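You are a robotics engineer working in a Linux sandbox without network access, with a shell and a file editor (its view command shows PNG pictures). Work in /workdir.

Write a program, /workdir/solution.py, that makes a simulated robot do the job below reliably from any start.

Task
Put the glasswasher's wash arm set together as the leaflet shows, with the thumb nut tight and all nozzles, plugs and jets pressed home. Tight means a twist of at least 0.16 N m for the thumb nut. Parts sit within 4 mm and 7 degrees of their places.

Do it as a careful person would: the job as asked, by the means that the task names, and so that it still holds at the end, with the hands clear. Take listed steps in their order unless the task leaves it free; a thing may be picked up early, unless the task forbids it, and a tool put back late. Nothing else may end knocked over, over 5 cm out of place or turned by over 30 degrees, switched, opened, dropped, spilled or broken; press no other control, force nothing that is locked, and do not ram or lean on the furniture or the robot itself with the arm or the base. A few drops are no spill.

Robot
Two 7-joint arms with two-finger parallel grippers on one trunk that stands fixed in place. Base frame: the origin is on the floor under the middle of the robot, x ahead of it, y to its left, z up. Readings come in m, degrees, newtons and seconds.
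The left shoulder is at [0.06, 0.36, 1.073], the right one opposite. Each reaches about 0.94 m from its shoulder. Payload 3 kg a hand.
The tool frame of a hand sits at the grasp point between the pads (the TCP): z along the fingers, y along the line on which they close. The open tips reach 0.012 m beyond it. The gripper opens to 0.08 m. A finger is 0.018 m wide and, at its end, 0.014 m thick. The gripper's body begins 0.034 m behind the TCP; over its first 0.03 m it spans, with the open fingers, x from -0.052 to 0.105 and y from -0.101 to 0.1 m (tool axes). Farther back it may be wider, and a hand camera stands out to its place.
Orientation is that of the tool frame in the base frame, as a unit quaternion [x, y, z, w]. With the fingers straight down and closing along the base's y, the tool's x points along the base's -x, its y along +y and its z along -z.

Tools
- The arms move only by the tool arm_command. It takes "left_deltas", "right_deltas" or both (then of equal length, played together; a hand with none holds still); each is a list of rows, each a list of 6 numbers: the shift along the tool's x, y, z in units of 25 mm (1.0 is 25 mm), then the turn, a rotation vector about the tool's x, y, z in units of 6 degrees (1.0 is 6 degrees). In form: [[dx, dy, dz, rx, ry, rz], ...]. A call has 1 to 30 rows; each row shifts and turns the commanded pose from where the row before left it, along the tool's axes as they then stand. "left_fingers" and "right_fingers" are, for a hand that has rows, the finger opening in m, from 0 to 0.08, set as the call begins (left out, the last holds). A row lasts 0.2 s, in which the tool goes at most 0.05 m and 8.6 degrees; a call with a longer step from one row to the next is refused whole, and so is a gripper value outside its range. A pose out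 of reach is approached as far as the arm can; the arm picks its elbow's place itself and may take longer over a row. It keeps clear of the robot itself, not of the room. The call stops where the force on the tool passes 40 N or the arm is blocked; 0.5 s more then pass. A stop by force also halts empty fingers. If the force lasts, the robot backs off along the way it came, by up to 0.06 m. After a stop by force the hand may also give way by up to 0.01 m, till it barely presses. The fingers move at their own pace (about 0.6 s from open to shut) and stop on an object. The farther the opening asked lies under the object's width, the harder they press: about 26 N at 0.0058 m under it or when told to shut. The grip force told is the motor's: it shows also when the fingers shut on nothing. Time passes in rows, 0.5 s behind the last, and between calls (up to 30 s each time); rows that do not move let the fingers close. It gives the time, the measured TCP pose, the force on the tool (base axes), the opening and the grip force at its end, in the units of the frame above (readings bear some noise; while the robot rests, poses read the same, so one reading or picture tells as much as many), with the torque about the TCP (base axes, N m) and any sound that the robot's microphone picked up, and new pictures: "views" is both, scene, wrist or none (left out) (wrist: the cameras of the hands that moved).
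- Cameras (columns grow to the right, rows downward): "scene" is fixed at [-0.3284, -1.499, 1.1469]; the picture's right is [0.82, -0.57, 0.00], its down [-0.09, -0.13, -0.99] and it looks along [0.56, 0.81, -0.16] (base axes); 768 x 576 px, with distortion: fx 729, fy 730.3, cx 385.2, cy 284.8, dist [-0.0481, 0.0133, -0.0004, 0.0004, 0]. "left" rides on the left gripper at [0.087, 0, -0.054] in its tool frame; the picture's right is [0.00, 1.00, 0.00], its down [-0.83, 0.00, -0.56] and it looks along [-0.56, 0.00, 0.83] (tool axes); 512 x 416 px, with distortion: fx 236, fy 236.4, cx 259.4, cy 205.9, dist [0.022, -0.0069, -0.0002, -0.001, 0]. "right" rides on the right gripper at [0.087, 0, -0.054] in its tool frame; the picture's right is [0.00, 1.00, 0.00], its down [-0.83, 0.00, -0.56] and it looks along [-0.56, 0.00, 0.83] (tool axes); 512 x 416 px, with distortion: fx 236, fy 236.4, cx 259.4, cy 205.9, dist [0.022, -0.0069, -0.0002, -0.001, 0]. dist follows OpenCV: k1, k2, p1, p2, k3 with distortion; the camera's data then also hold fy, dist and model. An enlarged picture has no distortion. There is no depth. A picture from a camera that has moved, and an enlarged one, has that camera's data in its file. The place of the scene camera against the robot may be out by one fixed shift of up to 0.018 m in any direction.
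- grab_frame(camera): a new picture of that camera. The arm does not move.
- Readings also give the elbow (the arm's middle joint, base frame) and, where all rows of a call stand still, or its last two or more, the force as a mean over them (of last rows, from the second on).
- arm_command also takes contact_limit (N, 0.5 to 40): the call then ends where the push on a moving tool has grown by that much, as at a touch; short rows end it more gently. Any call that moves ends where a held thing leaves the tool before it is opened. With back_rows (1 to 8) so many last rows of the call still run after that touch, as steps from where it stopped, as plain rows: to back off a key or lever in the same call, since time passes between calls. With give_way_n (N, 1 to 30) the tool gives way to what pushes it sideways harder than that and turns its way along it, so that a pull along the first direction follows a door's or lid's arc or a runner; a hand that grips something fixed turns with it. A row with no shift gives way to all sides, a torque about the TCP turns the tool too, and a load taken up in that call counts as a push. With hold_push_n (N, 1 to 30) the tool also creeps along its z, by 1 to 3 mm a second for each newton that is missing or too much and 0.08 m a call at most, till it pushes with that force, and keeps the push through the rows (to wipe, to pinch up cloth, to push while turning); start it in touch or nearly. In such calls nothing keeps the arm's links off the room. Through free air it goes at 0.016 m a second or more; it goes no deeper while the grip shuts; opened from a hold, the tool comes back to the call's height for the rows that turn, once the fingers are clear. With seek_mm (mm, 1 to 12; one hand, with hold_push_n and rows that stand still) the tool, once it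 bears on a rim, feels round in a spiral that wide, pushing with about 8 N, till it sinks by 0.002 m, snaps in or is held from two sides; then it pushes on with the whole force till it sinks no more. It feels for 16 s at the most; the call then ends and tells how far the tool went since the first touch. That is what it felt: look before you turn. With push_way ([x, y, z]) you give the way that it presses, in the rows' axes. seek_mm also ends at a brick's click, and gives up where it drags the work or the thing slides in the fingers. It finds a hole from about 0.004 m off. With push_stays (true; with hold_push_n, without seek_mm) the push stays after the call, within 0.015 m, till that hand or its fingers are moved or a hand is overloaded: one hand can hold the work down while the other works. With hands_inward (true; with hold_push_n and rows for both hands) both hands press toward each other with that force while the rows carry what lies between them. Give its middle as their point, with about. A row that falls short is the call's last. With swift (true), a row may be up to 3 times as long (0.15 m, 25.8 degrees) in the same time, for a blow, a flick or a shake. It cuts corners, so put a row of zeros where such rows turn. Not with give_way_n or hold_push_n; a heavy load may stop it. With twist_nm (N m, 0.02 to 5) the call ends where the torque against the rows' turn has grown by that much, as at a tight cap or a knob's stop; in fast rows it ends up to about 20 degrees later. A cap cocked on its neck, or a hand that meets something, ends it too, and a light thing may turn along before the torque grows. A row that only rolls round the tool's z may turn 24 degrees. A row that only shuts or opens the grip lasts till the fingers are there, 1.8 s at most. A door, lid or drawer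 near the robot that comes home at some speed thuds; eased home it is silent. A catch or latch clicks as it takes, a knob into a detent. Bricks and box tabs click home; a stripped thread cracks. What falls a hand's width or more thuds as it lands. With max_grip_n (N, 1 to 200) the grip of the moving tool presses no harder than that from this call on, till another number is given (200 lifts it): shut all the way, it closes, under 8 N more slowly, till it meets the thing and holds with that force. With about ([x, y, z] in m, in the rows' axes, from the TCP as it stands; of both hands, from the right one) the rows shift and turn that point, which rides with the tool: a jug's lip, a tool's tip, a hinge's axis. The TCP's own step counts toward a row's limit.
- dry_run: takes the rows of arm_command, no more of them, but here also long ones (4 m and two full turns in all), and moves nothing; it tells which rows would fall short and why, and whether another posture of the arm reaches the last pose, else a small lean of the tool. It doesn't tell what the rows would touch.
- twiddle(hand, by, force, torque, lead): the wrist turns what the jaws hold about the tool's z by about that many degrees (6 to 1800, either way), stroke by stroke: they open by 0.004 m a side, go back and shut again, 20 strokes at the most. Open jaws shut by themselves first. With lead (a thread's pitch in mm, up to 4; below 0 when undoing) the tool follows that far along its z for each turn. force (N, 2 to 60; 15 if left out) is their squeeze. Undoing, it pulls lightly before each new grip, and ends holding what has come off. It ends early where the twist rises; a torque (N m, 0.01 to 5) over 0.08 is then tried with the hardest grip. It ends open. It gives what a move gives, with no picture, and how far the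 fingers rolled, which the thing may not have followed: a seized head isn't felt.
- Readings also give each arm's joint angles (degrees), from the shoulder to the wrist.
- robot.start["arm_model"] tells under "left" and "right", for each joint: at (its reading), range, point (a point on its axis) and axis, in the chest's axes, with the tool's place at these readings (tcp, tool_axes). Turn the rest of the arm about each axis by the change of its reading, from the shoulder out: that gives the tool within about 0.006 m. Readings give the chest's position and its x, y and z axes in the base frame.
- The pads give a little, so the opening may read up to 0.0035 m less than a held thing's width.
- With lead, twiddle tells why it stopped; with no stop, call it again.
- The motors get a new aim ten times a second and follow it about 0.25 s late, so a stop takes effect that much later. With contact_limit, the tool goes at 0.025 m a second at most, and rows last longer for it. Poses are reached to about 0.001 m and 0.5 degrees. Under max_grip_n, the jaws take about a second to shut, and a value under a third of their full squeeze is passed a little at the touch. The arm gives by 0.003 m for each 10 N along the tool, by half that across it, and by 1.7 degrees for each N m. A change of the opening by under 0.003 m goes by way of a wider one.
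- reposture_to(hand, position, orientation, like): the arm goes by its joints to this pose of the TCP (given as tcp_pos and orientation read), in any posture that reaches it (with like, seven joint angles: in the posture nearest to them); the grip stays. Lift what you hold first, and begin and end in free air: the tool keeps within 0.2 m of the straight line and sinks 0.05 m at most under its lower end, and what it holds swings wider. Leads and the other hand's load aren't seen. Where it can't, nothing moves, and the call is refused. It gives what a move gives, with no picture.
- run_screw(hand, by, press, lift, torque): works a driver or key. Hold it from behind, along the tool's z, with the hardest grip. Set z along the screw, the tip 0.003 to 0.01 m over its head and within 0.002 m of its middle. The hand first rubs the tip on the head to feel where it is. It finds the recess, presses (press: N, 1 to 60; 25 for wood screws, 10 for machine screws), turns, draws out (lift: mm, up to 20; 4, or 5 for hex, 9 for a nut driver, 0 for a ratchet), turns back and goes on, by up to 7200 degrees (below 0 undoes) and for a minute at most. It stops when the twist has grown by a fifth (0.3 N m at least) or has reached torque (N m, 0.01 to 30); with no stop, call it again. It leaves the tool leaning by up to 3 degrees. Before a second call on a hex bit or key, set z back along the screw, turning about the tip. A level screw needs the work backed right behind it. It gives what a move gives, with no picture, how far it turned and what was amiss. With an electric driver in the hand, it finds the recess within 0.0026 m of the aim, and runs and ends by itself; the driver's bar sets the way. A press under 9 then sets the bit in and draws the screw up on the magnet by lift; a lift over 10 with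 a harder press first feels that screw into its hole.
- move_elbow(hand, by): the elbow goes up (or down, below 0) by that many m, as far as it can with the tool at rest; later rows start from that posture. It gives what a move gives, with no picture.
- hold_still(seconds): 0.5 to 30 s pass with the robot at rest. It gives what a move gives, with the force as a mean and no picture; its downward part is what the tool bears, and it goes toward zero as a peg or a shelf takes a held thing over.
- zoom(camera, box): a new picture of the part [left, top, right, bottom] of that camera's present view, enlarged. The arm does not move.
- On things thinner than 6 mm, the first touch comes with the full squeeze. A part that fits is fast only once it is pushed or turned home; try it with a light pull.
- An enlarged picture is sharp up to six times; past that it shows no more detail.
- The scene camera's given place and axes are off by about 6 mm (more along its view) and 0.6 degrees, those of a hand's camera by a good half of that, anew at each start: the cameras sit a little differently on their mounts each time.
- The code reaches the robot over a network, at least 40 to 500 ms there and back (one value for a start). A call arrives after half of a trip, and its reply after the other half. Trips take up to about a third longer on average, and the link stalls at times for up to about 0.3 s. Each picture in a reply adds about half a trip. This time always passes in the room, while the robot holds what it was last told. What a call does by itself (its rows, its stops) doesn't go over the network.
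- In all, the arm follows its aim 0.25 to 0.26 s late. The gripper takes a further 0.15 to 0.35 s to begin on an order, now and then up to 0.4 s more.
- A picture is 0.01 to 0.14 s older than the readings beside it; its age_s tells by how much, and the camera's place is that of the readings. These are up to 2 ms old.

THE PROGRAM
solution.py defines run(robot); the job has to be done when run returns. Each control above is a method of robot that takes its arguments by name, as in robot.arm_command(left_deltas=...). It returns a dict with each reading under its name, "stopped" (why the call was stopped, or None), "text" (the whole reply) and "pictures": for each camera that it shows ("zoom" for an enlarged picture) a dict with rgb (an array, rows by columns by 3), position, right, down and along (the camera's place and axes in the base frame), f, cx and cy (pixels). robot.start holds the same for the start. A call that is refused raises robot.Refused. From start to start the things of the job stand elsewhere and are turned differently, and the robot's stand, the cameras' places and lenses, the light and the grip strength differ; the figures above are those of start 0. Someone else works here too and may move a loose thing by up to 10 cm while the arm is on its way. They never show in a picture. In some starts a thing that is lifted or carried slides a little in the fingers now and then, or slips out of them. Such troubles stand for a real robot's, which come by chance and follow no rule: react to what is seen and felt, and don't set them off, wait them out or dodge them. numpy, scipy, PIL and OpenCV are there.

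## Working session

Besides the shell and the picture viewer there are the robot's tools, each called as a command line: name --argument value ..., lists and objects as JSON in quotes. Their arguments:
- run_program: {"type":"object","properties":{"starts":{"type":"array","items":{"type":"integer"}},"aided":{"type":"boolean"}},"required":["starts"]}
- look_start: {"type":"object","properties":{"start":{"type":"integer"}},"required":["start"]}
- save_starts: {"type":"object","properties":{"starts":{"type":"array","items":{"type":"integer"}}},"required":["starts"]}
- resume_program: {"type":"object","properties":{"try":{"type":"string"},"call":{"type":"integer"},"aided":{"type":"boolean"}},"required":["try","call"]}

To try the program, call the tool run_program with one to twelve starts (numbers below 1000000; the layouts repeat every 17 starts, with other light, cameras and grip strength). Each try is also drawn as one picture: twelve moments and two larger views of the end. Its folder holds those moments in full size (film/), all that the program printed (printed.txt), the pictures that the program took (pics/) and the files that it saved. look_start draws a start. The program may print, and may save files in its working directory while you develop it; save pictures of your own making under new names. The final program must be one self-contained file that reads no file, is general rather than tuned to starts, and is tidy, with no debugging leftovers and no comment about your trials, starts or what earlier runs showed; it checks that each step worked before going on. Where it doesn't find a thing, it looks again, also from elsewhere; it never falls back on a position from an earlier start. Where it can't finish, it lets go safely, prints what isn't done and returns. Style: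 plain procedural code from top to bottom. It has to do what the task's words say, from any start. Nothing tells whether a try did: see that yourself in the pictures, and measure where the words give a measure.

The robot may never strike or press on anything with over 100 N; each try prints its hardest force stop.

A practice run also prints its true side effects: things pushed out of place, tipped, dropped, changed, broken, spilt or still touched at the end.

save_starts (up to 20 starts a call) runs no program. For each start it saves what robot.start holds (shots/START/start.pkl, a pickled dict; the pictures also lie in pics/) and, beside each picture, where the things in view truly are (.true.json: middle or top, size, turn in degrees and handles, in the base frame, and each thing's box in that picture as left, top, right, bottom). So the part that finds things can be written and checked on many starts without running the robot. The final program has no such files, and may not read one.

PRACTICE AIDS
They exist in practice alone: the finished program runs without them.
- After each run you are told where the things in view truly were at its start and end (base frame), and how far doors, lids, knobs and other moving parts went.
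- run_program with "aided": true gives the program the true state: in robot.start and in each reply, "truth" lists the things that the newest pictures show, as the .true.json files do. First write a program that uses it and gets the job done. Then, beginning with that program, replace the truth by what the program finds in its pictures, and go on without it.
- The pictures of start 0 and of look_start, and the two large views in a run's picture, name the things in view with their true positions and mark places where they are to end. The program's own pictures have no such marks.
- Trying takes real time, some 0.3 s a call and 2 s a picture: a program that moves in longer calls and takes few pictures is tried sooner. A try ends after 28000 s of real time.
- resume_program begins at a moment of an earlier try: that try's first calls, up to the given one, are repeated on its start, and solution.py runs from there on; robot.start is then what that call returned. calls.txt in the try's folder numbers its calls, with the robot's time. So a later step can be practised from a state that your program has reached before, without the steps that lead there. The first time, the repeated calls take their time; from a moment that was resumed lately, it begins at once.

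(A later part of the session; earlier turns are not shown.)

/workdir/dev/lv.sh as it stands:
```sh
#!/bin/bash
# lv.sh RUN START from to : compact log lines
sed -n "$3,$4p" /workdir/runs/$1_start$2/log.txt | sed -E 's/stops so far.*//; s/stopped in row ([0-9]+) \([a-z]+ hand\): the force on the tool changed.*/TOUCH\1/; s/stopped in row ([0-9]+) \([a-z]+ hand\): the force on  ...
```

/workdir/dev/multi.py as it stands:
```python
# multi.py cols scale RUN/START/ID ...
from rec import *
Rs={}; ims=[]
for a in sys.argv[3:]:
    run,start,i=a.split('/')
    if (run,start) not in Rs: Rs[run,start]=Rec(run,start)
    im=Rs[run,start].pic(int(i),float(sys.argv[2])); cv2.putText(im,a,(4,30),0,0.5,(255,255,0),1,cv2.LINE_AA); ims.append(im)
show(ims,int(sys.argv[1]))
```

View /workdir/pics/s.png

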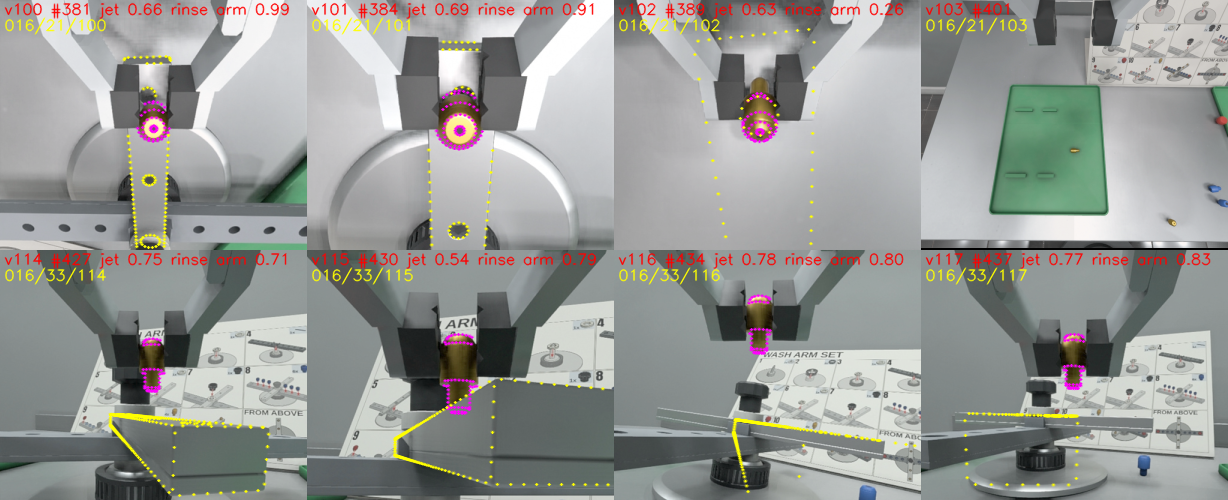

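```bash
cd /workdir && cat dev/ins.py; python3 dev/ins.py 018 | cut -c1-200
```

```text
import re,glob,sys
for f in sorted(glob.glob(f'/workdir/runs/{sys.argv[1]}_*/log.txt')):
    print(f.split('/')[-2]); cur=None
    for n,l in enumerate(open(f),1):
        s=l.strip()
        if s.startswith('> insert') or s.startswith('> press_home'):
            if cur: print('  ',cur)
            m=re.search(r'<(.+?) \[(\S+), (\S+), \S+\]>(?: P\[(\S+), (\S+),)?',s)
            r=f"r{((float(m[2])-float(m[4]))**2+(float(m[3])-float(m[5]))**2)**.5:.0f}" if m[4] else m[1]
            cur=f"{n} {s.split()[1]} {r}:"
        elif s.startswith(('> take','> survey','> add_part')):
            if cur: print('  ',cur)
            cur=None
        elif cur:
            if s.startswith('> dip_in'): cur+=' dip'
            if 'snap' in s and s.startswith('#'): cur+=' SNAP'
            if s.startswith('< peg_over_hole'): cur+=' '+str([round(float(x)*1000,1) for x in re.search(r'\[([^\[]*)\]\)',s)[1].split(',')]).replace(' ','')
            if s.startswith('< peg_height'): cur+=f' h={float(s.split()[2])*1000:.1f}'
            if s.startswith('> press_in'): cur+=' press'
            if 'TROUBLE' in s: cur+=' !!'+s[10:60]
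    if cur: print('  ',cur)
018_start52
   323 insert r40: [-1.4,-0.6,3.8] dip [-4.2,0.5,-0.6] [-0.8,-0.5,2.4] dip [-0.6,-0.0,-3.3] press [-0.4,-0.1,-5.4]
   380 press_home nozzle: press SNAP
   416 insert r40: [-0.2,-0.5,4.5] dip [3.7,0.1,-0.6] [-0.2,-0.5,2.7] dip [-0.3,-0.2,-4.3] press SNAP
   490 insert r69: [-0.8,0.4,2.2] dip [-4.8,0.0,-0.6] [-0.6,-0.9,2.6] dip [0.0,0.0,-4.7] press [0.1,-0.2,-7.2]
   547 press_home nozzle: press SNAP
   584 insert r69: [-0.4,0.7,3.7] dip [0.3,0.0,-4.6] press SNAP
   632 insert r98: [-1.1,-0.2,4.2] dip [-1.3,0.1,-6.1] press SNAP
   683 insert r98: [-1.3,-0.4,3.9] dip [-0.3,-0.1,-3.6] press SNAP
   745 insert r130: [-0.4,-0.4,3.4] dip [-2.6,0.0,-4.3] press SNAP
   866 insert r130: [-1.3,-0.5,4.3] dip [-0.1,0.2,-5.5] press SNAP
   918 insert r58: [0.4,0.6,3.1] dip [0.0,0.1,-3.7] press SNAP
   967 insert r58: [-0.5,1.0,4.0] dip [-3.5,1.2,0.4] [-0.1,-0.1,3.5] dip [-0.9,-0.4,-1.6] press SNAP
   1088 insert r108: [-0.3,-0.3,3.8] dip [2.1,2.7,1.8] [0.8,-0.0,3.5] dip [-0.2,6.8,2.0] [-1.3,-0.9,3.0] dip [-3.6,0.3,2.0] [1.2,-0.7,2.9] dip [0.1,-0.1,0.3] press [-0.5,0.1,-3.4] [-1.6,-0.4,3.5] dip 
   1303 insert r108: [-1.2,-0.2,3.4] dip [0.6,-0.0,-2.5] press SNAP
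   1409 insert r108: [-0.5,0.0,3.4] dip [-0.8,3.7,-0.4] [-0.6,0.1,3.4] dip [-0.9,2.0,-1.2] [-0.1,-1.3,4.1] dip [0.7,-2.3,0.3] [0.7,1.5,3.3] dip [0.1,2.4,-1.9] press [0.1,1.9,-3.5] [0.1,-1.9,4.3] dip [
   1655 insert r108: [-0.8,0.6,3.1] dip [-0.7,-0.8,-4.0] press SNAP
018_start53
   306 insert r40: [0.5,0.4,3.3] dip [-0.9,0.1,-4.1] press SNAP
   356 insert r40: [-1.4,0.4,3.8] dip [0.6,0.0,-4.1] press SNAP
   404 insert r69: [-0.6,0.6,4.0] dip [-0.7,0.9,-4.4] press SNAP
   452 insert r69: [-0.9,0.3,3.7] dip [0.9,-0.0,-3.6] press SNAP
   501 insert r98: [-1.7,-0.2,4.5] dip [1.2,0.0,-3.5] press SNAP
   550 insert r98: [-0.9,0.1,3.1] dip [-0.2,0.4,-4.7] press SNAP
   598 insert r130: [-1.7,0.5,3.2] dip [-2.6,-0.4,-2.0] press [-2.9,-0.5,-1.6] [-1.4,0.0,3.5] dip [-1.7,0.6,-1.7] press [-1.9,0.2,-1.5] [-0.3,0.5,3.3] dip [2.0,0.8,-4.0] press SNAP
   708 insert r130: [-1.2,1.3,3.7] dip [-1.0,-0.2,-5.5] press SNAP
   759 insert r58: [-0.6,-1.0,4.0] dip [-1.3,-0.3,-1.3] press SNAP
   809 insert r58: [0.2,0.6,4.1] dip [3.8,0.4,-0.1] [0.9,0.6,3.4] dip [-0.8,0.0,-2.2] press SNAP
   879 insert r108: [0.4,0.2,3.9] dip [1.1,2.0,-1.1] [1.3,-0.4,4.0] dip [-0.3,2.2,-0.9] [-0.5,0.4,2.7] dip [-1.1,-0.4,-3.9] press SNAP
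   975 insert r108: [0.6,0.2,3.6] dip [0.9,-0.0,-2.1] press SNAP
018_start54
   360 insert r40: [-0.3,0.7,4.0] dip [-2.1,0.1,-3.8] press SNAP
   409 insert r40: [0.9,-0.5,4.6] dip [3.6,-0.4,-0.6] [1.0,0.9,3.9] dip [-0.9,-0.0,-3.0] press SNAP
   480 insert r69: [0.1,-0.0,2.8] dip [1.2,0.2,-3.5] press SNAP
   529 insert r69: [0.6,-0.5,3.5] dip [-0.2,0.2,-4.8] press SNAP
   579 insert r98: [-0.2,0.3,3.9] dip [-0.5,0.2,-5.0] press SNAP
   629 insert r98: [1.3,0.2,3.9] dip [0.9,-0.1,-4.2] press SNAP
   677 insert r130: [0.2,0.9,3.9] dip [-0.4,-1.5,-1.3] press SNAP
   726 insert r130: [1.1,-0.7,3.3] dip [1.1,-0.1,-5.0] press SNAP
   776 insert r58: [0.2,0.5,4.3] dip [3.2,1.0,0.1] [0.7,1.0,3.9] dip [-0.6,-0.2,-2.1] press [-0.4,-0.2,-4.8]
   833 press_home jet: press SNAP
   870 insert r58: [0.8,0.1,3.6] dip [-1.0,-0.1,-2.2] press SNAP
   946 insert r108: [0.0,1.4,3.5] dip [-0.5,2.5,-5.1] press [-0.5,1.7,-4.7]
   982 press_home jet: !! press_home the jet is not where it was
018_start55
   358 insert r40: [0.1,1.8,4.1] dip [2.9,0.9,-0.7] [0.1,1.3,3.6] dip [-2.1,0.7,-0.7] [-0.1,0.4,3.9] dip [2.9,1.0,-0.1] [-2.2,2.0,3.8] dip [-1.4,0.3,-1.6] press SNAP
   533 insert r40: [-0.6,0.9,4.4] dip [-2.9,0.4,-0.5] [-0.7,-0.2,3.6] dip [0.4,0.1,-3.6] press SNAP
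   603 insert r69: [-0.1,1.9,4.1] dip [-1.0,-0.1,-3.8] press SNAP
   651 insert r69: [-0.4,1.1,3.6] dip [1.7,0.6,-5.3] press SNAP
   700 insert r98: [-0.9,1.0,4.2] dip [-0.5,0.2,-3.8] press SNAP
   777 insert r98: [-0.6,1.4,3.6] dip [0.6,1.3,-2.2] press [0.8,1.6,-2.0] [-0.8,0.6,2.3] dip [-0.7,-0.9,-5.0] press SNAP
   856 insert r130: [-0.6,1.1,3.5] dip [-0.6,-0.4,-2.1] press [0.3,0.4,-8.1]
   891 press_home plug: press !! press_home a plug is not pressed home
   955 press_home plug: press !! press_home a plug is not pressed home
   1015 press_home plug: !! press_home the plug is not where it was
   1066 press_home plug: !! press_home the plug is not where it was
   1118 press_home plug: !! press_home the plug is not where it was
   1203 press_home plug: !! press_home the plug is not where it was
018_start56
   332 insert r40: [0.9,0.7,4.3] dip [0.0,-0.2,-5.3] press SNAP
   381 insert r40: [1.8,0.5,5.0] dip [-0.5,-0.1,-4.1] press SNAP
   430 insert r69: [1.4,0.2,4.9] dip [0.1,-0.1,-4.8] press SNAP
   478 insert r69: [1.2,0.2,3.8] dip [-1.1,-0.1,-3.5] press SNAP
   527 insert r98: [2.4,1.1,3.2] dip [2.0,-1.4,-0.6] [1.3,-0.2,4.1] dip [0.7,0.1,-3.3] press SNAP
   627 insert r98: [-0.9,0.8,3.5] dip [0.8,-0.2,-2.0] press [0.9,-0.1,-7.3]
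   661 press_home nozzle: press SNAP
   700 insert r130: [0.7,0.5,3.9] dip [0.6,2.8,-1.2] [1.4,-0.5,4.1] dip [1.9,0.7,0.2] [-0.4,-0.1,4.1] dip [0.3,0.1,-2.9] press SNAP
   794 insert r130: [1.7,0.3,3.7] dip [-2.4,0.0,-4.5] press SNAP
   843 insert r58: [-0.1,-1.0,3.5] dip [-0.7,-0.0,-3.0] press SNAP
   903 insert r58: [-0.2,-0.3,5.3] dip [1.9,-0.2,-3.0] press SNAP
   952 insert r108: [-0.7,0.0,3.7] dip [0.6,3.1,0.3] [-0.4,-0.4,3.9] dip [-1.1,-7.0,0.5] [0.4,-0.5,2.8] dip [1.1,-0.0,-2.4] press SNAP
   1090 insert r108: [0.6,1.4,3.7] dip [0.4,1.1,0.9] press [0.4,1.7,1.8] [0.5,1.1,4.5] dip [-1.5,4.3,1.0] [0.1,1.6,5.4] dip [0.3,-0.7,-3.6] press [0.4,-0.6,-6.8]
   1177 press_home jet: press SNAP
018_start59
   332 insert r40: [1.4,-0.0,3.5] dip [-0.4,0.0,-3.5] press SNAP
   381 insert r40: [-0.6,-1.1,3.8] dip [2.6,-0.5,-0.6] [-0.9,-0.9,3.3] dip [-1.9,-0.1,-0.7] press SNAP
   455 insert r69: [0.9,1.2,4.1] dip [0.6,0.0,-5.4] press SNAP
   504 insert r69: [0.7,0.1,3.5] dip [-1.3,0.1,-4.0] press SNAP
   553 insert r98: [1.6,0.5,4.0] dip [-0.3,0.1,-3.6] press SNAP
   603 insert r98: [0.1,0.8,3.7] dip [0.2,-0.1,-5.2] press SNAP
   652 insert r130: [1.3,0.1,4.1] dip [1.3,2.5,-1.3] [0.2,0.6,2.4] dip [0.3,0.0,-5.1] press SNAP
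   724 insert r130: [1.1,0.2,4.6] dip [0.6,4.6,-0.3] [1.0,0.5,3.9] dip [-1.2,-0.1,-4.9] press SNAP
   798 insert r58: [0.7,-0.5,3.8] dip [-0.8,-0.1,-2.7] press SNAP
   847 insert r58: [-0.9,1.7,3.6] dip [0.9,-0.0,-2.9] press SNAP
   898 insert r108: [-1.0,0.2,4.8] dip [-1.0,2.6,-0.1] [0.1,0.3,5.3] dip [-1.2,-2.2,-1.9] press [-3.8,0.5,-7.8] [0.4,0.1,4.7] dip [-0.3,0.3,-7.5] press SNAP
   1035 insert r108: [0.2,0.2,1.1] dip [-0.7,1.9,-2.8] press SNAP
018_start62
   320 insert r40: [0.3,1.2,3.5] dip [0.3,1.0,-3.8] press SNAP
   369 insert r40: [-1.2,1.1,3.6] dip [-0.1,0.9,-4.3] press SNAP
   417 insert r69: [-0.3,2.0,3.9] dip [1.0,0.8,-5.7] press SNAP
   466 insert r69: [0.5,0.7,3.4] dip [-0.3,-0.0,-4.4] press SNAP
   515 insert r98: [-0.3,2.2,4.2] dip [-0.1,0.2,-5.2] press SNAP
   565 insert r98: [0.4,-0.5,3.8] dip [1.1,-0.8,-2.8] press [1.5,-1.0,-8.0]
   599 press_home nozzle: press SNAP
   635 insert r130: [-0.4,1.9,3.4] dip [0.2,-2.6,-0.7] [0.2,2.0,3.4] dip [0.5,2.0,-0.9] [-1.4,0.6,3.9] dip [-2.3,0.1,-5.3] press SNAP
   732 insert r130: [-0.2,2.1,4.0] dip [0.3,-0.1,-4.1] press SNAP
   781 insert r58: [0.1,0.7,3.8] dip [3.7,0.0,-0.4] [0.2,-0.3,3.0] dip [0.0,-0.1,-2.7] press [-0.4,0.1,-4.0] [1.1,-0.2,2.7] dip [2.5,1.6,-2.2] [-0.5,1.1,4.1] dip [-1.9,-4.9,-16.5] [1.2,2.2,4.4] dip [5
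   997 insert r58: [0.5,-0.2,3.1] dip [0.1,0.1,-2.4] press SNAP
   1047 insert r58: [-0.7,-0.5,4.7] dip [-1.4,0.1,-2.7] press SNAP
   1097 insert r108: [0.4,2.0,3.5] dip [0.8,2.5,0.5] [1.2,1.4,3.3] dip [0.9,7.3,-1.9] [-0.1,1.6,3.3] dip [0.2,-0.3,-6.0] press SNAP
   1192 insert r108: [0.6,1.0,4.1] dip [2.6,-5.6,0.2] [0.8,1.4,3.1] dip [1.1,0.1,-3.3] press SNAP
018_start64
   752 insert r40: [0.4,-1.1,4.8] dip [0.6,0.1,-5.0] press SNAP
   801 insert r40: [-0.2,-0.4,3.8] dip [2.1,-0.0,-4.6] press SNAP
   850 insert r69: [-0.6,0.1,2.8] dip [-1.4,-0.1,-4.6] press SNAP
   899 insert r69: [-2.1,0.8,4.4] dip [-0.4,-0.4,-4.1] press SNAP
   947 insert r98: [-0.5,0.9,4.7] dip [-0.4,1.8,-1.1] press SNAP
   998 insert r98: [-3.1,0.3,1.0] dip [1.0,0.2,-5.2] press SNAP
   1047 insert r130: [-1.7,0.8,4.6] dip [-1.7,-4.0,-1.0] [-1.4,0.8,3.8] dip [-2.9,-0.8,0.1] [-3.2,0.3,3.9] dip [-2.5,1.6,-1.1] [-0.2,1.0,3.3] dip [-0.2,2.4,-1.6] press [0.2,1.7,-1.5] [-4.3,0.4,4.3] di
   1274 insert r130: [-0.5,-1.3,4.2] dip [0.0,0.1,-4.2] press SNAP
   1322 insert r130: [-0.5,0.4,3.6] dip [-0.2,-0.1,-3.2] press SNAP
   1371 insert r58: [0.2,-0.1,2.9] dip [3.7,-0.2,-0.2] [0.4,0.5,3.3] dip [1.4,-0.2,-2.1] press [0.3,-0.3,-2.6] [1.6,-0.7,4.0] dip [5.0,-0.6,0.8] [-0.1,0.2,4.3] dip [-1.7,-0.3,-0.7] press [-2.0,-0.2,-3
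   1555 insert r58: [-0.5,2.5,4.4] dip [-2.8,2.1,0.5] [-0.4,2.9,4.0] dip [0.7,0.1,-1.6] press SNAP
   1626 insert r108: [0.6,0.2,3.9] dip [1.2,0.0,-2.7] press SNAP
   1676 insert r108: [-1.4,1.5,4.5] dip [0.5,0.5,-1.9] press SNAP
018_start65
   307 insert r40: [1.1,-0.9,4.6] dip [1.0,-0.0,-4.1] press SNAP
   355 insert r40: [1.7,-0.1,4.0] dip [-1.1,0.1,-4.1] press SNAP
   403 insert r69: [1.6,-0.1,4.2] dip [-1.1,0.0,-3.4] press SNAP
   452 insert r69: [0.7,-1.2,3.6] dip [-0.3,0.1,-4.7] press SNAP
   500 insert r98: [1.9,-0.5,4.1] dip [2.8,0.1,-1.0] [1.7,0.2,3.3] dip [0.9,-0.1,-3.0] press SNAP
   571 insert r98: [-0.1,-0.1,4.3] dip [0.5,-0.2,-4.9] press SNAP
   620 insert r130: [1.5,-0.4,3.7] dip [-0.5,-0.4,-1.3] press [-0.6,-0.7,-1.9] [2.1,-0.7,3.5] dip [1.6,-0.2,-0.8] press [2.0,-1.2,-0.8] [1.6,-0.5,3.4] dip [-1.4,0.5,-4.1] press SNAP
   735 insert r130: [0.3,0.6,3.5] dip [0.3,2.1,-0.9] [0.4,0.3,3.3] dip [2.7,0.8,-6.1] press SNAP
   807 insert r58: [-1.0,0.0,4.5] dip [0.6,0.5,-2.2] press SNAP
   856 insert r58: [-0.0,1.1,4.2] dip [-0.1,-0.0,-3.1] press SNAP
   906 insert r108: [0.4,-1.0,3.5] dip [0.1,-0.5,-2.9] press SNAP
   955 insert r108: [-1.0,0.1,3.9] dip [-2.0,4.5,0.5] [-0.2,-0.9,3.6] dip [0.9,-0.2,-2.1] press SNAP
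018_start67
   414 insert r40: [-0.7,-0.2,4.0] dip [0.1,-0.0,-4.2] press SNAP
   464 insert r40: [-0.9,0.3,3.4] dip [-4.3,-0.9,-0.5] [0.2,-0.4,3.1] dip [0.6,-0.1,-3.8] press [-0.5,-0.2,-9.2]
   519 press_home nozzle: press SNAP
   559 insert r69: [-0.7,-0.1,3.5] dip [-0.6,-0.0,-3.9] press SNAP
   607 insert r69: [-0.1,0.3,3.7] dip [1.5,0.2,-4.1] press SNAP
   656 insert r98: [-1.9,0.3,3.8] dip [0.2,0.0,-2.9] press SNAP
   705 insert r98: [-1.0,0.3,5.4] dip [-0.6,0.1,-5.2] press SNAP
   755 insert r130: [-0.4,0.4,4.3] dip [0.8,-0.2,-4.0] press SNAP
   807 insert r130: [0.6,1.4,3.3] dip [-0.7,-2.4,-1.7] press [-0.4,-1.7,-1.3] [-0.0,-0.3,2.8] dip [-1.1,-0.1,-4.2] press [-0.6,-0.1,-9.8]
   874 press_home plug: press SNAP
   910 insert r58: [-0.7,1.0,3.2] dip [-0.1,-0.1,-2.7] press SNAP
   960 insert r58: [0.1,-0.5,3.1] dip [-0.3,-0.2,-2.2] press SNAP
   1009 insert r108: [0.5,0.5,2.3] dip [-0.3,-7.2,-1.0] [-0.4,0.4,3.2] dip [0.7,-0.1,-3.7] press SNAP
   1096 insert r108: [1.5,-1.2,2.4] dip [-0.5,-2.3,-3.3] press [-0.4,-2.0,-6.8]
   1130 press_home jet: press SNAP
```

```bash
cd /workdir && dev/lv.sh 018 52 1088 1135 | grep -v "^ *[<>] \(went_in\|peg_over_hole r\|peg_over_hole l\)" | cut -c1-150;  dev/lv.sh 018 67 1009 1035 | grep -v "^ *[<>] \(went_in\|peg_over_hole r\|peg_over_hole l\)"| cut -c1-150
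```

```text
 > insert right <rinse arm [571.5,125.7,798.1]> P[487.9,57.3,803.1]z[0.0,0,1.0]y-5.8
  #568 n=13 | r p[488.1,59.0,872.6] F[0.7,0.0,0.0] w11.6 g21.1 
  fit look_with_load jet v[133] s=0.82 d[0.0,0,0.0] r[0,0.0,0] 
  fit follow_arm rinse arm v[133] s=0.97 d[0.2,0.5,0.0] r[-0.2,0.2,0.6] 
  #570 n=2 | r p[489.3,57.9,854.2] F[0.4,-0.9,-0.5] w11.6 g21.2 
  #571 n=2 | r p[489.8,59.1,845.5] F[0.5,0.9,-0.7] w11.6 g21.0 
  #572 n=2 | r p[490.6,58.5,841.7] F[0.4,-0.2,-0.8] w11.6 g20.6 
   fit look_with_load jet v[134] s=0.86 d[0.0,0,0] r[0.0,0,0.0] 
   fit peg_over_hole rinse arm v[134] s=0.96 d[0.1,0.2,0.1] r[0,0,0.1] 
  < peg_over_hole (P[571.8,126.3,798.2]z[0.004,0.005,1.0]y-140.1,[-0.0003,-0.0003,0.0038]) 0.4s
  > dip_in right P[489.0,57.1,803.8]z[0.0,0,1.0]y-5.1 [-0.7674,-0.6412,0.0] 1
   #574 n=5 | r p[488.4,56.8,840.5] F[0.2,-0.4,0.3] w11.6 g20.8 
   #575 n=22 cl=3 | r p[488.6,57.5,832.3] F[-0.1,-0.4,2.1] w11.6 g21.4 TOUCH22
   #576 n=9 hold_push_n=4  | r p[488.4,57.5,831.0] F[-0.1,0.5,3.4] w11.6 g21.0 
    fit look_with_load jet v[135] s=0.74 d[0.0,0.0,0.0] r[-0.1,0.1,0] 
    fit look_with_load jet v[135] s=0.89 d[-1.6,-1.4,2.2] r[0.2,-0.2,0] 
    fit peg_over_hole rinse arm v[135] s=0.86 d[0.0,0.2,0.1] r[0.0,0.0,-2.0] 
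   < peg_over_hole (P[571.9,126.5,798.2]z[-0.042,-0.034,0.999]y-142.1,[0.0021,0.0027,0.0018]) 0.4s
  #578 n=3 cl=8 | r p[487.6,56.3,841.7] F[0.0,-0.6,-0.3] w11.6 g21.8 
  #579 n=4 | r p[492.1,58.4,854.6] F[-0.7,0.8,-0.3] w11.6 g20.9 
  fit look_with_load jet v[136] s=0.92 d[0.0,0.0,0.0] r[0,0.0,0] 
  fit follow_arm rinse arm v[136] s=0.91 d[0.3,0.3,0.0] r[-0.3,0.4,0.1] 
  #581 n=2 | r p[489.4,61.3,850.1] F[-0.2,-0.3,0.3] w11.6 g20.6 
  #582 n=2 | r p[489.9,62.4,842.4] F[-0.2,-0.5,0.1] w11.6 g21.2 
  #583 n=2 | r p[489.5,61.4,838.9] F[0.3,0.5,-0.3] w11.6 g20.9 
   fit look_with_load jet v[137] s=0.87 d[0,0,0] r[0,0,0.0] 
   fit peg_over_hole rinse arm v[137] s=0.85 d[0.1,0.2,0.0] r[0,-0.1,-0.1] 
  < peg_over_hole (P[571.9,126.2,798.2]z[0.005,0.005,1.0]y-142.0,[0.0008,0,0.0035]) 0.6s
  > dip_in right P[486.8,59.8,803.9]z[0.0,0,1.0]y-7.0 [-0.7886,-0.6149,0.0] -1
   #585 n=4 | r p[491.3,62.6,837.3] F[-0.2,-0.7,0.0] w11.6 g20.8 
   #586 n=25 cl=3 | r p[493.5,63.3,831.8] F[-0.1,-0.2,0.6] w11.6 g21.5 TOUCH15
   #587 n=9 hold_push_n=4  | r p[492.2,63.7,830.4] F[0.7,0.2,3.5] w11.6 g21.1 
    fit look_with_load jet v[138] s=0.90 d[0,0.0,0.0] r[0.0,0,0.0] 
    fit peg_over_hole rinse arm v[138] s=0.78 d[0.1,0.3,0.1] r[0.0,0.2,-3.5] 
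   < peg_over_hole (P[572.0,126.5,798.2]z[-0.042,-0.031,0.999]y-145.6,[-0.0002,0.0068,0.002]) 0.5s
  #589 n=3 cl=8 | r p[491.9,63.1,840.8] F[-0.4,0.3,0.3] w11.6 g21.1 
  #590 n=4 | r p[489.7,61.2,853.9] F[-0.1,0.6,-0.1] w11.6 g21.0 
  fit look_with_load jet v[139] s=0.93 d[0.1,0,0.0] r[0,0.0,0.0] 
  fit follow_arm rinse arm v[139] s=0.90 d[0.4,0.8,0.0] r[-0.1,0.1,0.3] 
  #592 n=2 | r p[487.6,68.0,849.9] F[0.2,0.1,0.3] w11.6 g21.0 
 > insert right <rinse arm [643.4,-1.5,798.4]> P[551.7,-58.6,803.4]z[0,0,1.0]y16.9
  #551 n=12 | r p[551.0,-58.1,870.0] F[0.3,0.1,-0.4] w11.1 g32.1 
  fit look_with_load jet v[127] s=0.90 d[0,0,-0.1] r[0.0,0,0] 
  fit follow_arm rinse arm v[127] s=0.90 d[-0.2,-0.3,0] r[0.1,0,-0.7] 
  #553 n=2 | r p[550.9,-57.4,850.9] F[-0.4,0.6,-0.5] w11.1 g31.7 
  #554 n=2 | r p[550.9,-57.3,842.7] F[0.2,-0.2,0.1] w11.1 g32.1 
  #555 n=2 | r p[550.9,-57.1,837.5] F[-0.5,-0.2,-0.6] w11.1 g32.0 
   fit look_with_load jet v[128] s=0.90 d[0.0,0,0.0] r[0,0.0,0.0] 
   fit peg_over_hole rinse arm v[128] s=0.96 d[0.1,0,0.1] r[-0.1,0.1,0] 
  < peg_over_hole (P[643.3,-1.9,798.5]z[0.001,-0.001,1.0]y31.2,[0.0005,0.0005,0.0023]) 0.5s
  > dip_in right P[550.9,-57.9,803.5]z[0,0,1.0]y16.2 [-0.855,-0.5186,0.0] 1
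   #557 n=4 | r p[549.8,-58.7,837.2] F[-0.3,0.3,-0.1] w11.1 g31.7 
   #558 n=22 cl=3 | r p[548.4,-58.7,829.5] F[0.1,-0.1,2.0] w11.1 g32.1 
   #559 n=8 cl=3 | r p[549.0,-58.6,828.6] F[0.4,-0.3,3.0] w11.1 g31.9 TOUCH3
   #560 n=9 hold_push_n=4  | r p[549.1,-58.3,828.0] F[0.4,0.0,3.5] w11.1 g32.0 
    fit look_with_load jet v[129] s=0.80 d[0.0,0.0,0.0] r[0,0.1,0.0] 
    fit look_with_load jet v[129] s=0.89 d[-0.1,-0.1,-0.4] r[-1.2,1.9,0.0] 
    fit peg_over_hole rinse arm v[129] s=0.76 d[-0.2,0.3,0.1] r[0.3,-0.1,-3.8] 
   < peg_over_hole (P[643.1,-1.6,798.6]z[-0.05,-0.03,0.998]y27.4,[-0.0003,-0.0072,-0.001]) 0.5s
  #562 n=3 cl=8 | r p[548.8,-58.4,838.5] F[1.3,0.2,0.1] w11.1 g31.6 
  #563 n=5 | r p[550.2,-57.8,852.7] F[-0.9,0.2,0.0] w11.1 g31.9 
  fit look_with_load jet v[130] s=0.86 d[0,0,0] r[0,0.0,0.0] 
  fit follow_arm rinse arm v[130] s=0.84 d[-0.2,0.4,0.0] r[-0.1,0.3,0.4] 
```

```bash
cd /workdir && sed -n 1,200p dev/e13.py | grep -n -A32 "def trial\|def attempt\|strateg" | head -70; grep -h TRIAL runs/016_*/log.txt | awk '{k=$2" "$3" "$4; n[k]++; ok[k]+=$10} END{for(k in n) print k, ok[k]"/"n[k]}' | sort | paste - - - -
```

```text
2:# ---- experiment: peg entry strategies
3-_CAP=820
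4-import random as _rnd
5-_R=_rnd.Random(int(abs(hash(str(_tm.time())))%99999))
6-_BAG=[]
7-def _pick():
8-    if not _BAG:
9-        _BAG.extend(['P','W','O','V','T','S']); _R.shuffle(_BAG)
10-    return _BAG.pop()
11-_open_seats=open_seats
12-def open_seats(kind, any_hole):
13-    if kind in PEGS:
14-        holes=[(distance(seat, arm["place"]), arm, seat) for arm, seat in empty_holes(kind)]
15-        return [(0, arm, seat) for radius, arm, seat in holes if any_hole or radius > holes[-1][0]-0.01]
16-    return _open_seats(kind, any_hole)
17-def next_part(kind):
18-    if not loose(kind):
19-        if mounted("wash arm"): spin_arms(35)
20-        raise Trouble(f"no loose {kind} is to be seen")
21-    hub = things_of("hub")[0]["place"]
22-    sg=-1 if kind in PEGS else 1
23-    return min(loose(kind), key=lambda thing: distance(thing["place"], hub) + sg*(attitude(thing["place"]) != "upright"))
24-def _enter(hand, peg, aim, way, radial, free):
25-    stem=stem_of(peg['kind']); tang=np.cross(UP,radial); stop=None
26-    at=lambda z,off=np.zeros(3),rot=np.eye(3): tool_for(peg, pose(aim[:3,3]+off, rot@aim[:3,:3]), stem+z)
27-    depth=free+3*MM
28-    if way=='W':
29-        zs=np.arange(0.5*MM,-depth,-0.4*MM)[:29]
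30-        stop=move(hand,*[at(z,radial*1.5*MM*np.sin(2*np.pi*k/8)) for k,z in enumerate(zs)],at(zs[-1]),pace=4*MM,contact_limit=3)
31-    if way=='O':
32-        zs=np.arange(0.5*MM,-depth,-0.4*MM)[:29]
33-        stop=move(hand,*[at(z,level(45*k)*min(0.25*k,1.5)*MM) for k,z in enumerate(zs)],at(zs[-1]),pace=4*MM,contact_limit=3)
34-    if way=='V':
K jet 108 4/7	K jet 58 2/5	K nozzle 98 2/2	K plug 130 8/14
O jet 108 1/12	O jet 58 3/4	O nozzle 69 2/4	O nozzle 98 2/4
O plug 130 2/11	P jet 108 5/11	P jet 58 2/3	P nozzle 69 2/4
P nozzle 98 1/4	P plug 130 1/12	S jet 108 2/11	S jet 58 2/3
S nozzle 69 2/4	S nozzle 98 1/4	S plug 130 2/12	T jet 108 6/8
T jet 58 1/3	T nozzle 69 2/4	T nozzle 98 4/4	T plug 130 7/12
V jet 108 3/10	V jet 58 3/5	V nozzle 69 3/4	V nozzle 98 2/5
V plug 130 1/10	W jet 108 4/12	W jet 58 5/5	W nozzle 69 2/4
W nozzle 98 1/4	W plug 130 3/9		
```

```bash
cd /workdir && sed -n 34,75p dev/e13.py | cut -c1-220; grep -h "TRIAL" runs/016_*/log.txt | awk '$4>=108 && ($2=="T"||$2=="K"||$2=="P")' | cut -c8-120 | sort | awk '{print $1,$2,$3,"ok"$9,$15,"spun",$17,"low",$19,$21}' | paste - - 
```

```text
    if way=='V':
        zs=np.arange(0.5*MM,-depth,-0.5*MM)[:29]
        stop=move(hand,*[at(z,rot=turn(UP,6*np.sin(2*np.pi*k/8))) for k,z in enumerate(zs)],at(zs[-1]),pace=6*MM,contact_limit=3)
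    if way=='S':
        stop=move(hand,at(-depth),pace=0.4*MM,contact_limit=3)
    if way=='T':
        best=None
        for sg in (1,-1):
            lean=lambda a:turn(tang,a*sg)
            c=min(clearances(at(-4*MM,rot=lean(9)),width_of(peg['kind']),obstacles())[:1]) if np.isfinite(strain(hand,at(0,rot=lean(9)))) else -1
            if best is None or c>best[0]: best=(c,sg)
        c,sg=best
        if c<3*MM: return 'P',None
        lean=lambda a:turn(tang,a*sg); d=radial*sg
        move(hand,at(3*MM,-2*MM*d,lean(9)),swing=3,rest=1)
        stop=move(hand,at(-3*MM,-2*MM*d,lean(9)),at(-4*MM,0.5*MM*d,lean(9)),at(-6*MM,0*d,lean(0)),pace=0.6*MM,swing=1.5,contact_limit=3)
    return way,stop
def insert(hand, arm, seat):
    peg = load_of(hand)
    kind, stem = peg["kind"], stem_of(peg["kind"])
    on_arm = inverse(arm["place"]) @ seat
    hole = on_arm[:3, 3] + stem * UP
    travel(hand, tool_for(peg, seat, stem + 0.035))
    place = track_arm(hand, arm, apply(arm["place"], hole))
    snaps = rig["snaps"]
    lean=angle_between(peg["in hand"][:3, 2], -UP)
    count=12 if lean>20 else 7
    for trial in range(count+5):
        final=trial>=count
        way='K' if final else _pick()
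        ease_down(hand, tool_for(peg, place @ on_arm, stem), (16, 8, 4) if trial==0 else (8,4))
        place=peg_over_hole(hand, arm, hole, 1.5)[0]
        aim = place @ on_arm
        radial=unit((aim[:3,3]-place[:3,3])*[1,1,0]); free=abs(hole[0])*0.058
        ease_down(hand, tool_for(peg, aim, stem), (2.5,))
        stop=None
        if way=='K':
            move(hand, tool_for(peg, aim, stem-free+1*MM), pace=1.5 * MM, contact_limit=3)
            move(hand, rig["aim"][hand], rest=4, hold_push_n=12, seek_mm=3, push_way=[float(v) for v in -tcp(hand)[2, :3]])
            push_down(hand, 3)
        else:
            way,stop=_enter(hand,peg,aim,way,radial,free)
K jet 108 ok1 [1.7, spun -7.3] low -1.4 -13.3	K jet 108 ok1 [1.1, spun -9.0] low -3.2 -13.1
K jet 108 ok1 [0.4, spun -3.9] low -0.9 -8.6	K jet 108 ok0 [-0.6, spun 0.2] low -5.0 -6.3
K jet 108 ok1 [-0.4, spun -8.7] low -0.5 -12.0	K jet 108 ok0 [3.9, spun -2.1] low 3.5 -8.5
K jet 108 ok0 [1.8, spun -0.3] low 1.3 -6.7	K plug 130 ok0 [-4.4, spun -7.7] low -1.7 -8.3
K plug 130 ok1 [2.0, spun -7.2] low -2.4 -14.8	K plug 130 ok1 [0.6, spun -10.4] low -1.6 -16.6
K plug 130 ok1 [-0.2, spun -9.0] low -0.3 -16.3	K plug 130 ok0 [-0.8, spun 1.0] low -7.3 -6.4
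K plug 130 ok0 [-3.3, spun 0.4] low -5.7 -6.8	K plug 130 ok0 [-1.0, spun 0.8] low -1.8 -6.9
K plug 130 ok1 [-0.0, spun -8.3] low 3.2 -15.3	K plug 130 ok1 [0.1, spun -8.2] low 1.9 -16.2
K plug 130 ok0 [0.7, spun -2.6] low 2.3 -9.9	K plug 130 ok1 [0.3, spun -9.4] low 0.8 -17.4
K plug 130 ok1 [0.7, spun -10.2] low -1.7 -17.6	K plug 130 ok0 [2.9, spun -2.0] low 6.9 -9.5
K plug 130 ok1 [0.7, spun -9.9] low -3.0 -17.0	P jet 108 ok1 [1.4, spun -3.8] low 0.3 -9.1
P jet 108 ok1 [0.1, spun -2.1] low -0.7 -6.2	P jet 108 ok1 [-0.6, spun -3.2] low -0.2 -8.9
P jet 108 ok1 [-1.9, spun -1.5] low 0.6 -6.5	P jet 108 ok0 [-0.4, spun -0.1] low -4.0 -2.9
P jet 108 ok1 [-1.4, spun -2.9] low 0.6 -8.7	P jet 108 ok0 [-1.0, spun 0.2] low 4.6 -5.9
P jet 108 ok0 [-1.6, spun -0.2] low 6.9 -5.9	P jet 108 ok0 [-0.7, spun -6.0] low -3.8 -6.0
P jet 108 ok0 [2.1, spun 1.6] low -5.2 -3.8	P jet 108 ok0 [-2.1, spun 2.6] low 1.1 -4.3
P plug 130 ok0 [-1.3, spun -1.0] low -4.7 -7.8	P plug 130 ok0 [4.2, spun -9.6] low 1.0 -9.8
P plug 130 ok0 [0.9, spun -1.1] low -1.7 -8.0	P plug 130 ok0 [-0.2, spun -1.4] low -5.3 -7.1
P plug 130 ok1 [-0.2, spun -3.6] low -0.3 -10.6	P plug 130 ok0 [-1.3, spun -0.1] low -2.8 -7.3
P plug 130 ok0 [-1.1, spun 0.5] low -5.3 -7.6	P plug 130 ok0 [-0.2, spun 1.3] low 0.1 -6.3
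P plug 130 ok0 [-0.7, spun 0.0] low 0.3 -7.1	P plug 130 ok0 [-0.9, spun 0.2] low -3.0 -7.5
P plug 130 ok0 [0.1, spun -0.8] low -3.7 -7.7	P plug 130 ok0 [0.2, spun -1.0] low -6.7 -7.2
T jet 108 ok1 [-0.6, spun -3.2] low -0.7 -7.8	T jet 108 ok1 [-0.6, spun -2.2] low 0.1 -6.9
T jet 108 ok1 [0.1, spun -2.3] low -0.5 -8.4	T jet 108 ok0 [-0.2, spun -0.8] low 0.8 -3.9
T jet 108 ok1 [-0.7, spun -3.3] low 1.5 -9.7	T jet 108 ok1 [0.9, spun -1.8] low -1.1 -7.5
T jet 108 ok0 [1.1, spun 0.1] low 0.6 -5.5	T jet 108 ok1 [0.4, spun -3.1] low 1.1 -6.1
T plug 130 ok1 [-2.0, spun -2.6] low -0.2 -8.3	T plug 130 ok1 [2.8, spun -3.9] low -1.6 -11.1
T plug 130 ok0 [6.0, spun -12.2] low -1.8 -12.1	T plug 130 ok0 [0.5, spun -0.9] low 4.5 -7.1
T plug 130 ok1 [0.1, spun -3.7] low -0.5 -9.3	T plug 130 ok0 [-0.5, spun 0.1] low 1.3 -6.9
T plug 130 ok0 [-0.4, spun -1.4] low -0.5 -8.0	T plug 130 ok1 [-0.5, spun -3.8] low -1.3 -11.5
T plug 130 ok1 [-0.2, spun -2.8] low -1.5 -9.3	T plug 130 ok1 [-0.3, spun -2.7] low -0.3 -9.3
T plug 130 ok1 [0.9, spun -3.9] low 0.3 -9.0	T plug 130 ok0 [0.8, spun -1.2] low -3.3 -6.8
```

```bash
cd /workdir && dev/lv.sh 018 55 866 912 | grep -v "^ *[<>] \(went_in\|peg_over_hole r\|peg_over_hole l\)" | cut -c1-150; dev/lv.sh 018 55 955 971| cut -c1-150; dev/lv.sh 018 55 1015 1022| cut -c1-150
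```

```text
  < peg_over_hole (P[607.1,-43.4,782.3]z[0.0,-0.003,1.0]y97.9,[-0.0006,0.0011,0.0035]) 0.8s
  > dip_in right P[589.2,85.3,788.8]z[0.0,0,1.0]y7.9 [-0.1378,0.9905,0.0] 1
   #478 n=4 | r p[588.8,87.1,828.3] F[-0.4,-0.3,-0.4] w21.0 g25.9 
   #479 n=23 cl=3 | r p[589.5,86.2,819.6] F[0.0,0.8,-0.1] w21.0 g26.1 
   #480 n=9 cl=3 | r p[589.5,86.6,817.0] F[-0.3,-0.7,1.8] w21.0 g26.6 TOUCH6
   #481 n=9 hold_push_n=4  | r p[589.2,86.0,816.6] F[-0.4,0.9,3.1] w21.0 g26.2 
    fit look_with_load plug v[115] s=0.77 d[0.0,0.0,0.0] r[0.0,0.0,0] 
    fit peg_over_hole wash arm v[115] s=0.99 d[-0.1,-0.1,0.0] r[0.1,0.0,0.7] 
   < peg_over_hole (P[607.1,-43.5,782.4]z[-0.008,0.052,0.999]y98.6,[-0.0006,-0.0004,-0.0021]) 0.5s
   > press_in right
    #483 n=9 hold_push_n=12  | r p[590.0,87.0,814.2] F[-0.5,2.1,11.2] w21.1 g26.4 
    #484 n=9 hold_push_n=17  | r p[589.8,91.5,809.1] F[-1.1,8.9,14.8] w21.1 g26.0 
    #485 n=9 hold_push_n=2  | r p[589.1,87.5,812.8] F[0.2,3.2,3.4] w21.0 g25.7 
   < press_in False 0.0s
    fit look_with_load plug v[116] s=0.29 d[0.0,0,0] r[0.0,0.0,0] 
    fit look_with_load plug v[116] s=0.54 d[0,-0.7,-2.7] r[8.7,-0.4,0.4] 
    fit peg_over_hole wash arm v[116] s=0.99 d[0,0,0.0] r[0.0,0,-0.3] 
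   < peg_over_hole (P[607.0,-43.6,782.4]z[-0.008,0.052,0.999]y98.3,[0.0003,0.0004,-0.0081]) 1.1s
  > let_go right 0.05 0.006
   #487 n=2 fingers=0.027 | r p[589.3,87.2,814.0] F[0.5,0.0,-0.5] w26.5 g0.1 
   #488 n=12 cl=6 | r p[589.4,86.4,860.8] F[-0.4,0.0,-0.2] w26.5 g0.0 
 > press_home <plug [588.5,85.8,788.3]>
  < best_spin ((0.0001,P[588.5,85.8,826.8]z[0.0,0.0,-1.0]y105.0,left),0) 0.1s
  #489 n=18 | r p[328.0,-468.1,1071.0] F[0.6,0.1,-0.2] w26.5 g0.1 
  #490 n=14 fingers=0.0 | l p[591.8,86.9,872.9] F[0.1,-1.1,0.7] w0.0 g18.8 
  > stands_in_hole left <plug [588.5,85.8,788.3]>
   fit follow_arm wash arm v[117] s=0.90 d[0.5,0.0,0.0] r[0.0,0.2,-1.0] 
   fit stands_in_hole plug v[117] s=0.50 d[-0.4,0.5,-2.2] r[-0.5,-0.1,0.0] 
  < stands_in_hole True 0.7s
  #492 n=2 | l p[595.0,87.8,844.0] F[0.9,-1.0,-0.4] w0.0 g18.6 
  #493 n=2 | l p[592.4,86.9,836.0] F[0.2,-1.1,0.2] w0.0 g18.9 
  #494 n=12 cl=3 | l p[592.1,87.5,825.6] F[0.0,1.1,1.1] w0.0 g18.9 TOUCH7
  > press_in left
   #495 n=9 hold_push_n=12  | l p[592.7,87.5,822.2] F[0.1,3.1,12.0] w0.0 g18.5 
   #496 n=9 hold_push_n=17  | l p[593.5,86.5,820.9] F[-0.2,1.3,17.0] w0.0 g18.4 
   #497 n=9 hold_push_n=2  | l p[591.8,86.5,824.2] F[0.2,0.0,2.6] w0.0 g18.8 
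  < press_in False 0.0s
  #498 n=5 | l p[590.0,87.1,865.5] F[-0.1,0.2,0.7] w0.0 g18.6 
  !! TROUBLE press_home a plug is not pressed home
> withdraw
 #499 n=6 cl=12 | l p[589.5,87.2,916.2] F[0.0,-0.4,0.7] w0.0 g18.5 
> survey
 > unwind left
 > press_home <plug [590.0,85.7,788.3]>
  < best_spin ((0.0005,P[590.0,85.7,826.8]z[0.0,0.0,-1.0]y-90.0,right),0) 0.1s
  #529 n=7 fingers=0.0 | r p[586.8,84.9,870.0] F[-0.9,-0.6,-0.2] w0.2 g20.2 
  > stands_in_hole right <plug [590.0,85.7,788.3]>
   fit follow_arm wash arm v[124] s=0.95 d[-0.3,-0.4,0] r[-0.1,-0.1,0.2] 
   fit stands_in_hole plug v[124] s=0.56 d[0.2,0.1,-0.8] r[-0.4,-0.3,0.0] 
  < stands_in_hole True 0.8s
  #531 n=2 | r p[588.6,84.7,838.8] F[-0.3,0.1,-0.3] w0.2 g20.1 
  #532 n=2 | r p[588.9,85.7,834.1] F[0.1,-0.3,-0.1] w0.2 g20.3 
  #533 n=11 cl=3 | r p[589.1,86.0,823.7] F[0.4,1.1,1.0] w0.2 g20.0 TOUCH8
  > press_in right
   #534 n=9 hold_push_n=12  | r p[590.4,87.1,819.8] F[0.4,0.9,10.9] w0.2 g20.6 
   #535 n=9 hold_push_n=17  | r p[591.4,87.2,819.1] F[0.8,-0.6,16.5] w0.2 g20.2 
   #536 n=9 hold_push_n=2  | r p[589.2,86.1,822.4] F[-0.3,-0.3,1.9] w0.2 g21.2 
  < press_in False 0.1s
  #537 n=5 | r p[589.0,85.7,866.1] F[0.9,-0.4,-0.1] w0.2 g20.9 
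  !! TROUBLE press_home a plug is not pressed home
 > press_home <plug [590.0,85.6,788.3]>
  < best_spin ((0.014,P[590.0,85.6,826.8]z[0.0,0.0,-1.0]y-120.0,right),0) 0.0s
  #566 n=11 fingers=0.0 | r p[590.8,84.9,871.1] F[-0.4,0.8,0.2] w0.2 g20.8 
  > stands_in_hole right <plug [590.0,85.6,788.3]>
   fit follow_arm wash arm v[131] s=0.97 d[-0.2,-0.1,0] r[0.2,-0.1,0.1] 
   fit stands_in_hole plug v[131] s=0.44 d[0.4,-0.2,-1.9] r[0.0,0.5,0.0] 
  < stands_in_hole False 0.6s
  !! TROUBLE press_home the plug is not where it was
```

```bash
cd /workdir && dev/lv.sh 018 54 955 992 | grep -v "^ *[<>] \(went_in\|peg_over_hole r\|peg_over_hole l\)" | cut -c1-150; dev/lv.sh 018 54 1012 1037 | cut -c1-150 | grep -v "fit "; cd dev; python3 multi.py 4 0.6 018/55/115 018/55/116 018/55/117 018/55/131 018/54/123 018/54/124 018/54/125 018/54/126
```

```text
   fit look_with_load jet v[120] s=0.56 d[0.0,0,0] r[0.0,0.0,0] 
   fit look_with_load jet v[120] s=0.64 d[-1.0,2.6,-3.7] r[5.2,2.0,0.1] 
   fit peg_over_hole rinse arm v[120] s=0.90 d[-0.1,-0.3,0] r[0.3,0.0,0.2] 
  < peg_over_hole (P[592.8,62.0,798.3]z[-0.002,-0.008,1.0]y95.7,[0.0,0.0014,0.0035]) 0.6s
  > dip_in right P[603.6,-45.6,802.4]z[0,0.0,1.0]y110.7 [0.0996,-0.995,0.0] 1
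   #512 n=5 | r p[605.5,-56.2,833.8] F[-0.2,-0.1,0.4] w10.7 g41.2 
   #513 n=21 cl=3 | r p[606.1,-58.0,827.5] F[-0.4,0.5,1.1] w10.7 g40.8 TOUCH18
   #514 n=9 hold_push_n=4  | r p[606.7,-58.3,825.6] F[-0.2,0.6,4.8] w10.7 g40.5 
    fit look_with_load jet v[121] s=0.55 d[0.0,0.0,0] r[0,0,0] 
    fit look_with_load jet v[121] s=0.71 d[-0.3,1.1,-3.9] r[-0.7,-0.2,0.1] 
    fit peg_over_hole rinse arm v[121] s=0.88 d[-0.1,0.3,-0.1] r[0.3,0,0.4] 
   < peg_over_hole (P[592.7,62.3,798.2]z[0.005,-0.059,0.998]y96.2,[-0.0005,0.0025,-0.0051]) 0.6s
   > press_in right
    #516 n=9 hold_push_n=12  | r p[607.0,-58.3,824.1] F[-0.8,-1.6,11.3] w10.7 g40.4 
    #517 n=9 hold_push_n=17  | r p[607.6,-58.4,822.6] F[-1.0,-1.2,16.3] w10.7 g40.2 
    #518 n=9 hold_push_n=2  | r p[606.2,-57.9,826.1] F[1.1,-1.6,1.7] w10.7 g40.6 
   < press_in False 0.0s
    fit look_with_load jet v[122] s=0.77 d[0.0,0.0,0] r[0,0.0,0.0] 
    fit peg_over_hole rinse arm v[122] s=0.89 d[-0.1,0.2,0] r[-0.1,0,-0.6] 
   < peg_over_hole (P[592.6,62.5,798.2]z[0.005,-0.057,0.998]y95.6,[-0.0005,0.0017,-0.0047]) 0.3s
  > let_go right 0.05 0.006
   #520 n=2 fingers=0.0167 | r p[606.1,-57.7,826.1] F[-0.2,-0.7,0.2] w16.9 g0.1 
   #521 n=12 cl=6 | r p[606.3,-57.9,874.8] F[0.0,-0.6,0.1] w16.9 g0.1 
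 > press_home <jet [604.1,-45.0,803.3]>
  < best_spin ((0.0,P[604.1,-45.0,841.8]z[0.0,0.0,-1.0]y-105.0,right),0) 0.1s
  #522 n=21 fingers=0.0 | r p[604.5,-45.7,886.1] F[0.2,-0.2,0.0] w0.1 g31.1 
  > stands_in_hole right <jet [604.1,-45.0,803.3]>
   fit follow_arm rinse arm v[123] s=0.88 d[-0.8,1.5,0] r[-0.1,0.0,-1.3] 
   fit stands_in_hole jet v[123] s=0.17 d[0.1,0,1.9] r[0,0.4,0.0] 
  < stands_in_hole False 0.5s
  !! TROUBLE press_home the jet is not where it was
> withdraw
 #524 n=6 cl=12 | r p[603.8,-45.1,936.0] F[-0.6,-0.6,-0.1] w0.1 g32.1 
> survey
    <nozzle [553.7,59.1,788.3]> [0,0.0,1.0] on
    <nozzle [524.8,56.6,788.3]> [0,0.0,1.0] on
    <nozzle [662.3,68.4,788.3]> [0,0.0,1.0] on
    <plug [464.1,51.4,788.3]> [0,0.0,1.0] on
    <plug [723.1,73.6,788.3]> [0,0.0,1.0] on
    <jet [588.6,120.3,803.3]> [0,0.0,1.0] on
    <jet [598.5,4.7,803.3]> [0,0.0,1.0] on
    <nut [593.6,62.5,821.5]> [0.0,0.0,1.0] on
    <strainer [593.6,62.5,752.3]> [0.0,0.0,1.0] on
    <ring [593.6,62.5,774.3]> [0.0,0.0,1.0] on
    <wash arm [593.6,62.5,782.3]> [0,0.0,1.0] on
    <rinse arm [593.6,62.5,798.3]> [0,0.0,1.0] on
    <ring [593.6,62.5,812.3]> [0.0,0.0,1.0] on
    <jet [748.2,-377.2,750.4]> [-0.1045,0.9945,0.0] 
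    <jet [502.8,-111.1,746.4]> [-0.9135,0.4067,0.0] 
> add_part jet 3
 > measure_hub
  #547 n=10 | r p[331.0,-471.3,1069.4] F[-0.2,-0.1,-0.3] w0.1 g31.9 
  #548 n=18 | l p[591.1,59.3,909.0] F[0.0,-0.1,-0.5] w0.0 g31.5 
  #550 n=23 | l p[591.1,61.1,909.1] F[0.2,-0.1,0.4] w0.0 g31.2 
 < best_spin ((inf,None,None),0) 0.1s
 < best_spin ((inf,None,None),0) 8.5s
 > drag <jet [502.8,-111.1,746.4]>
  !! TROUBLE drag the jet cannot be gripped where it is
> withdraw
```

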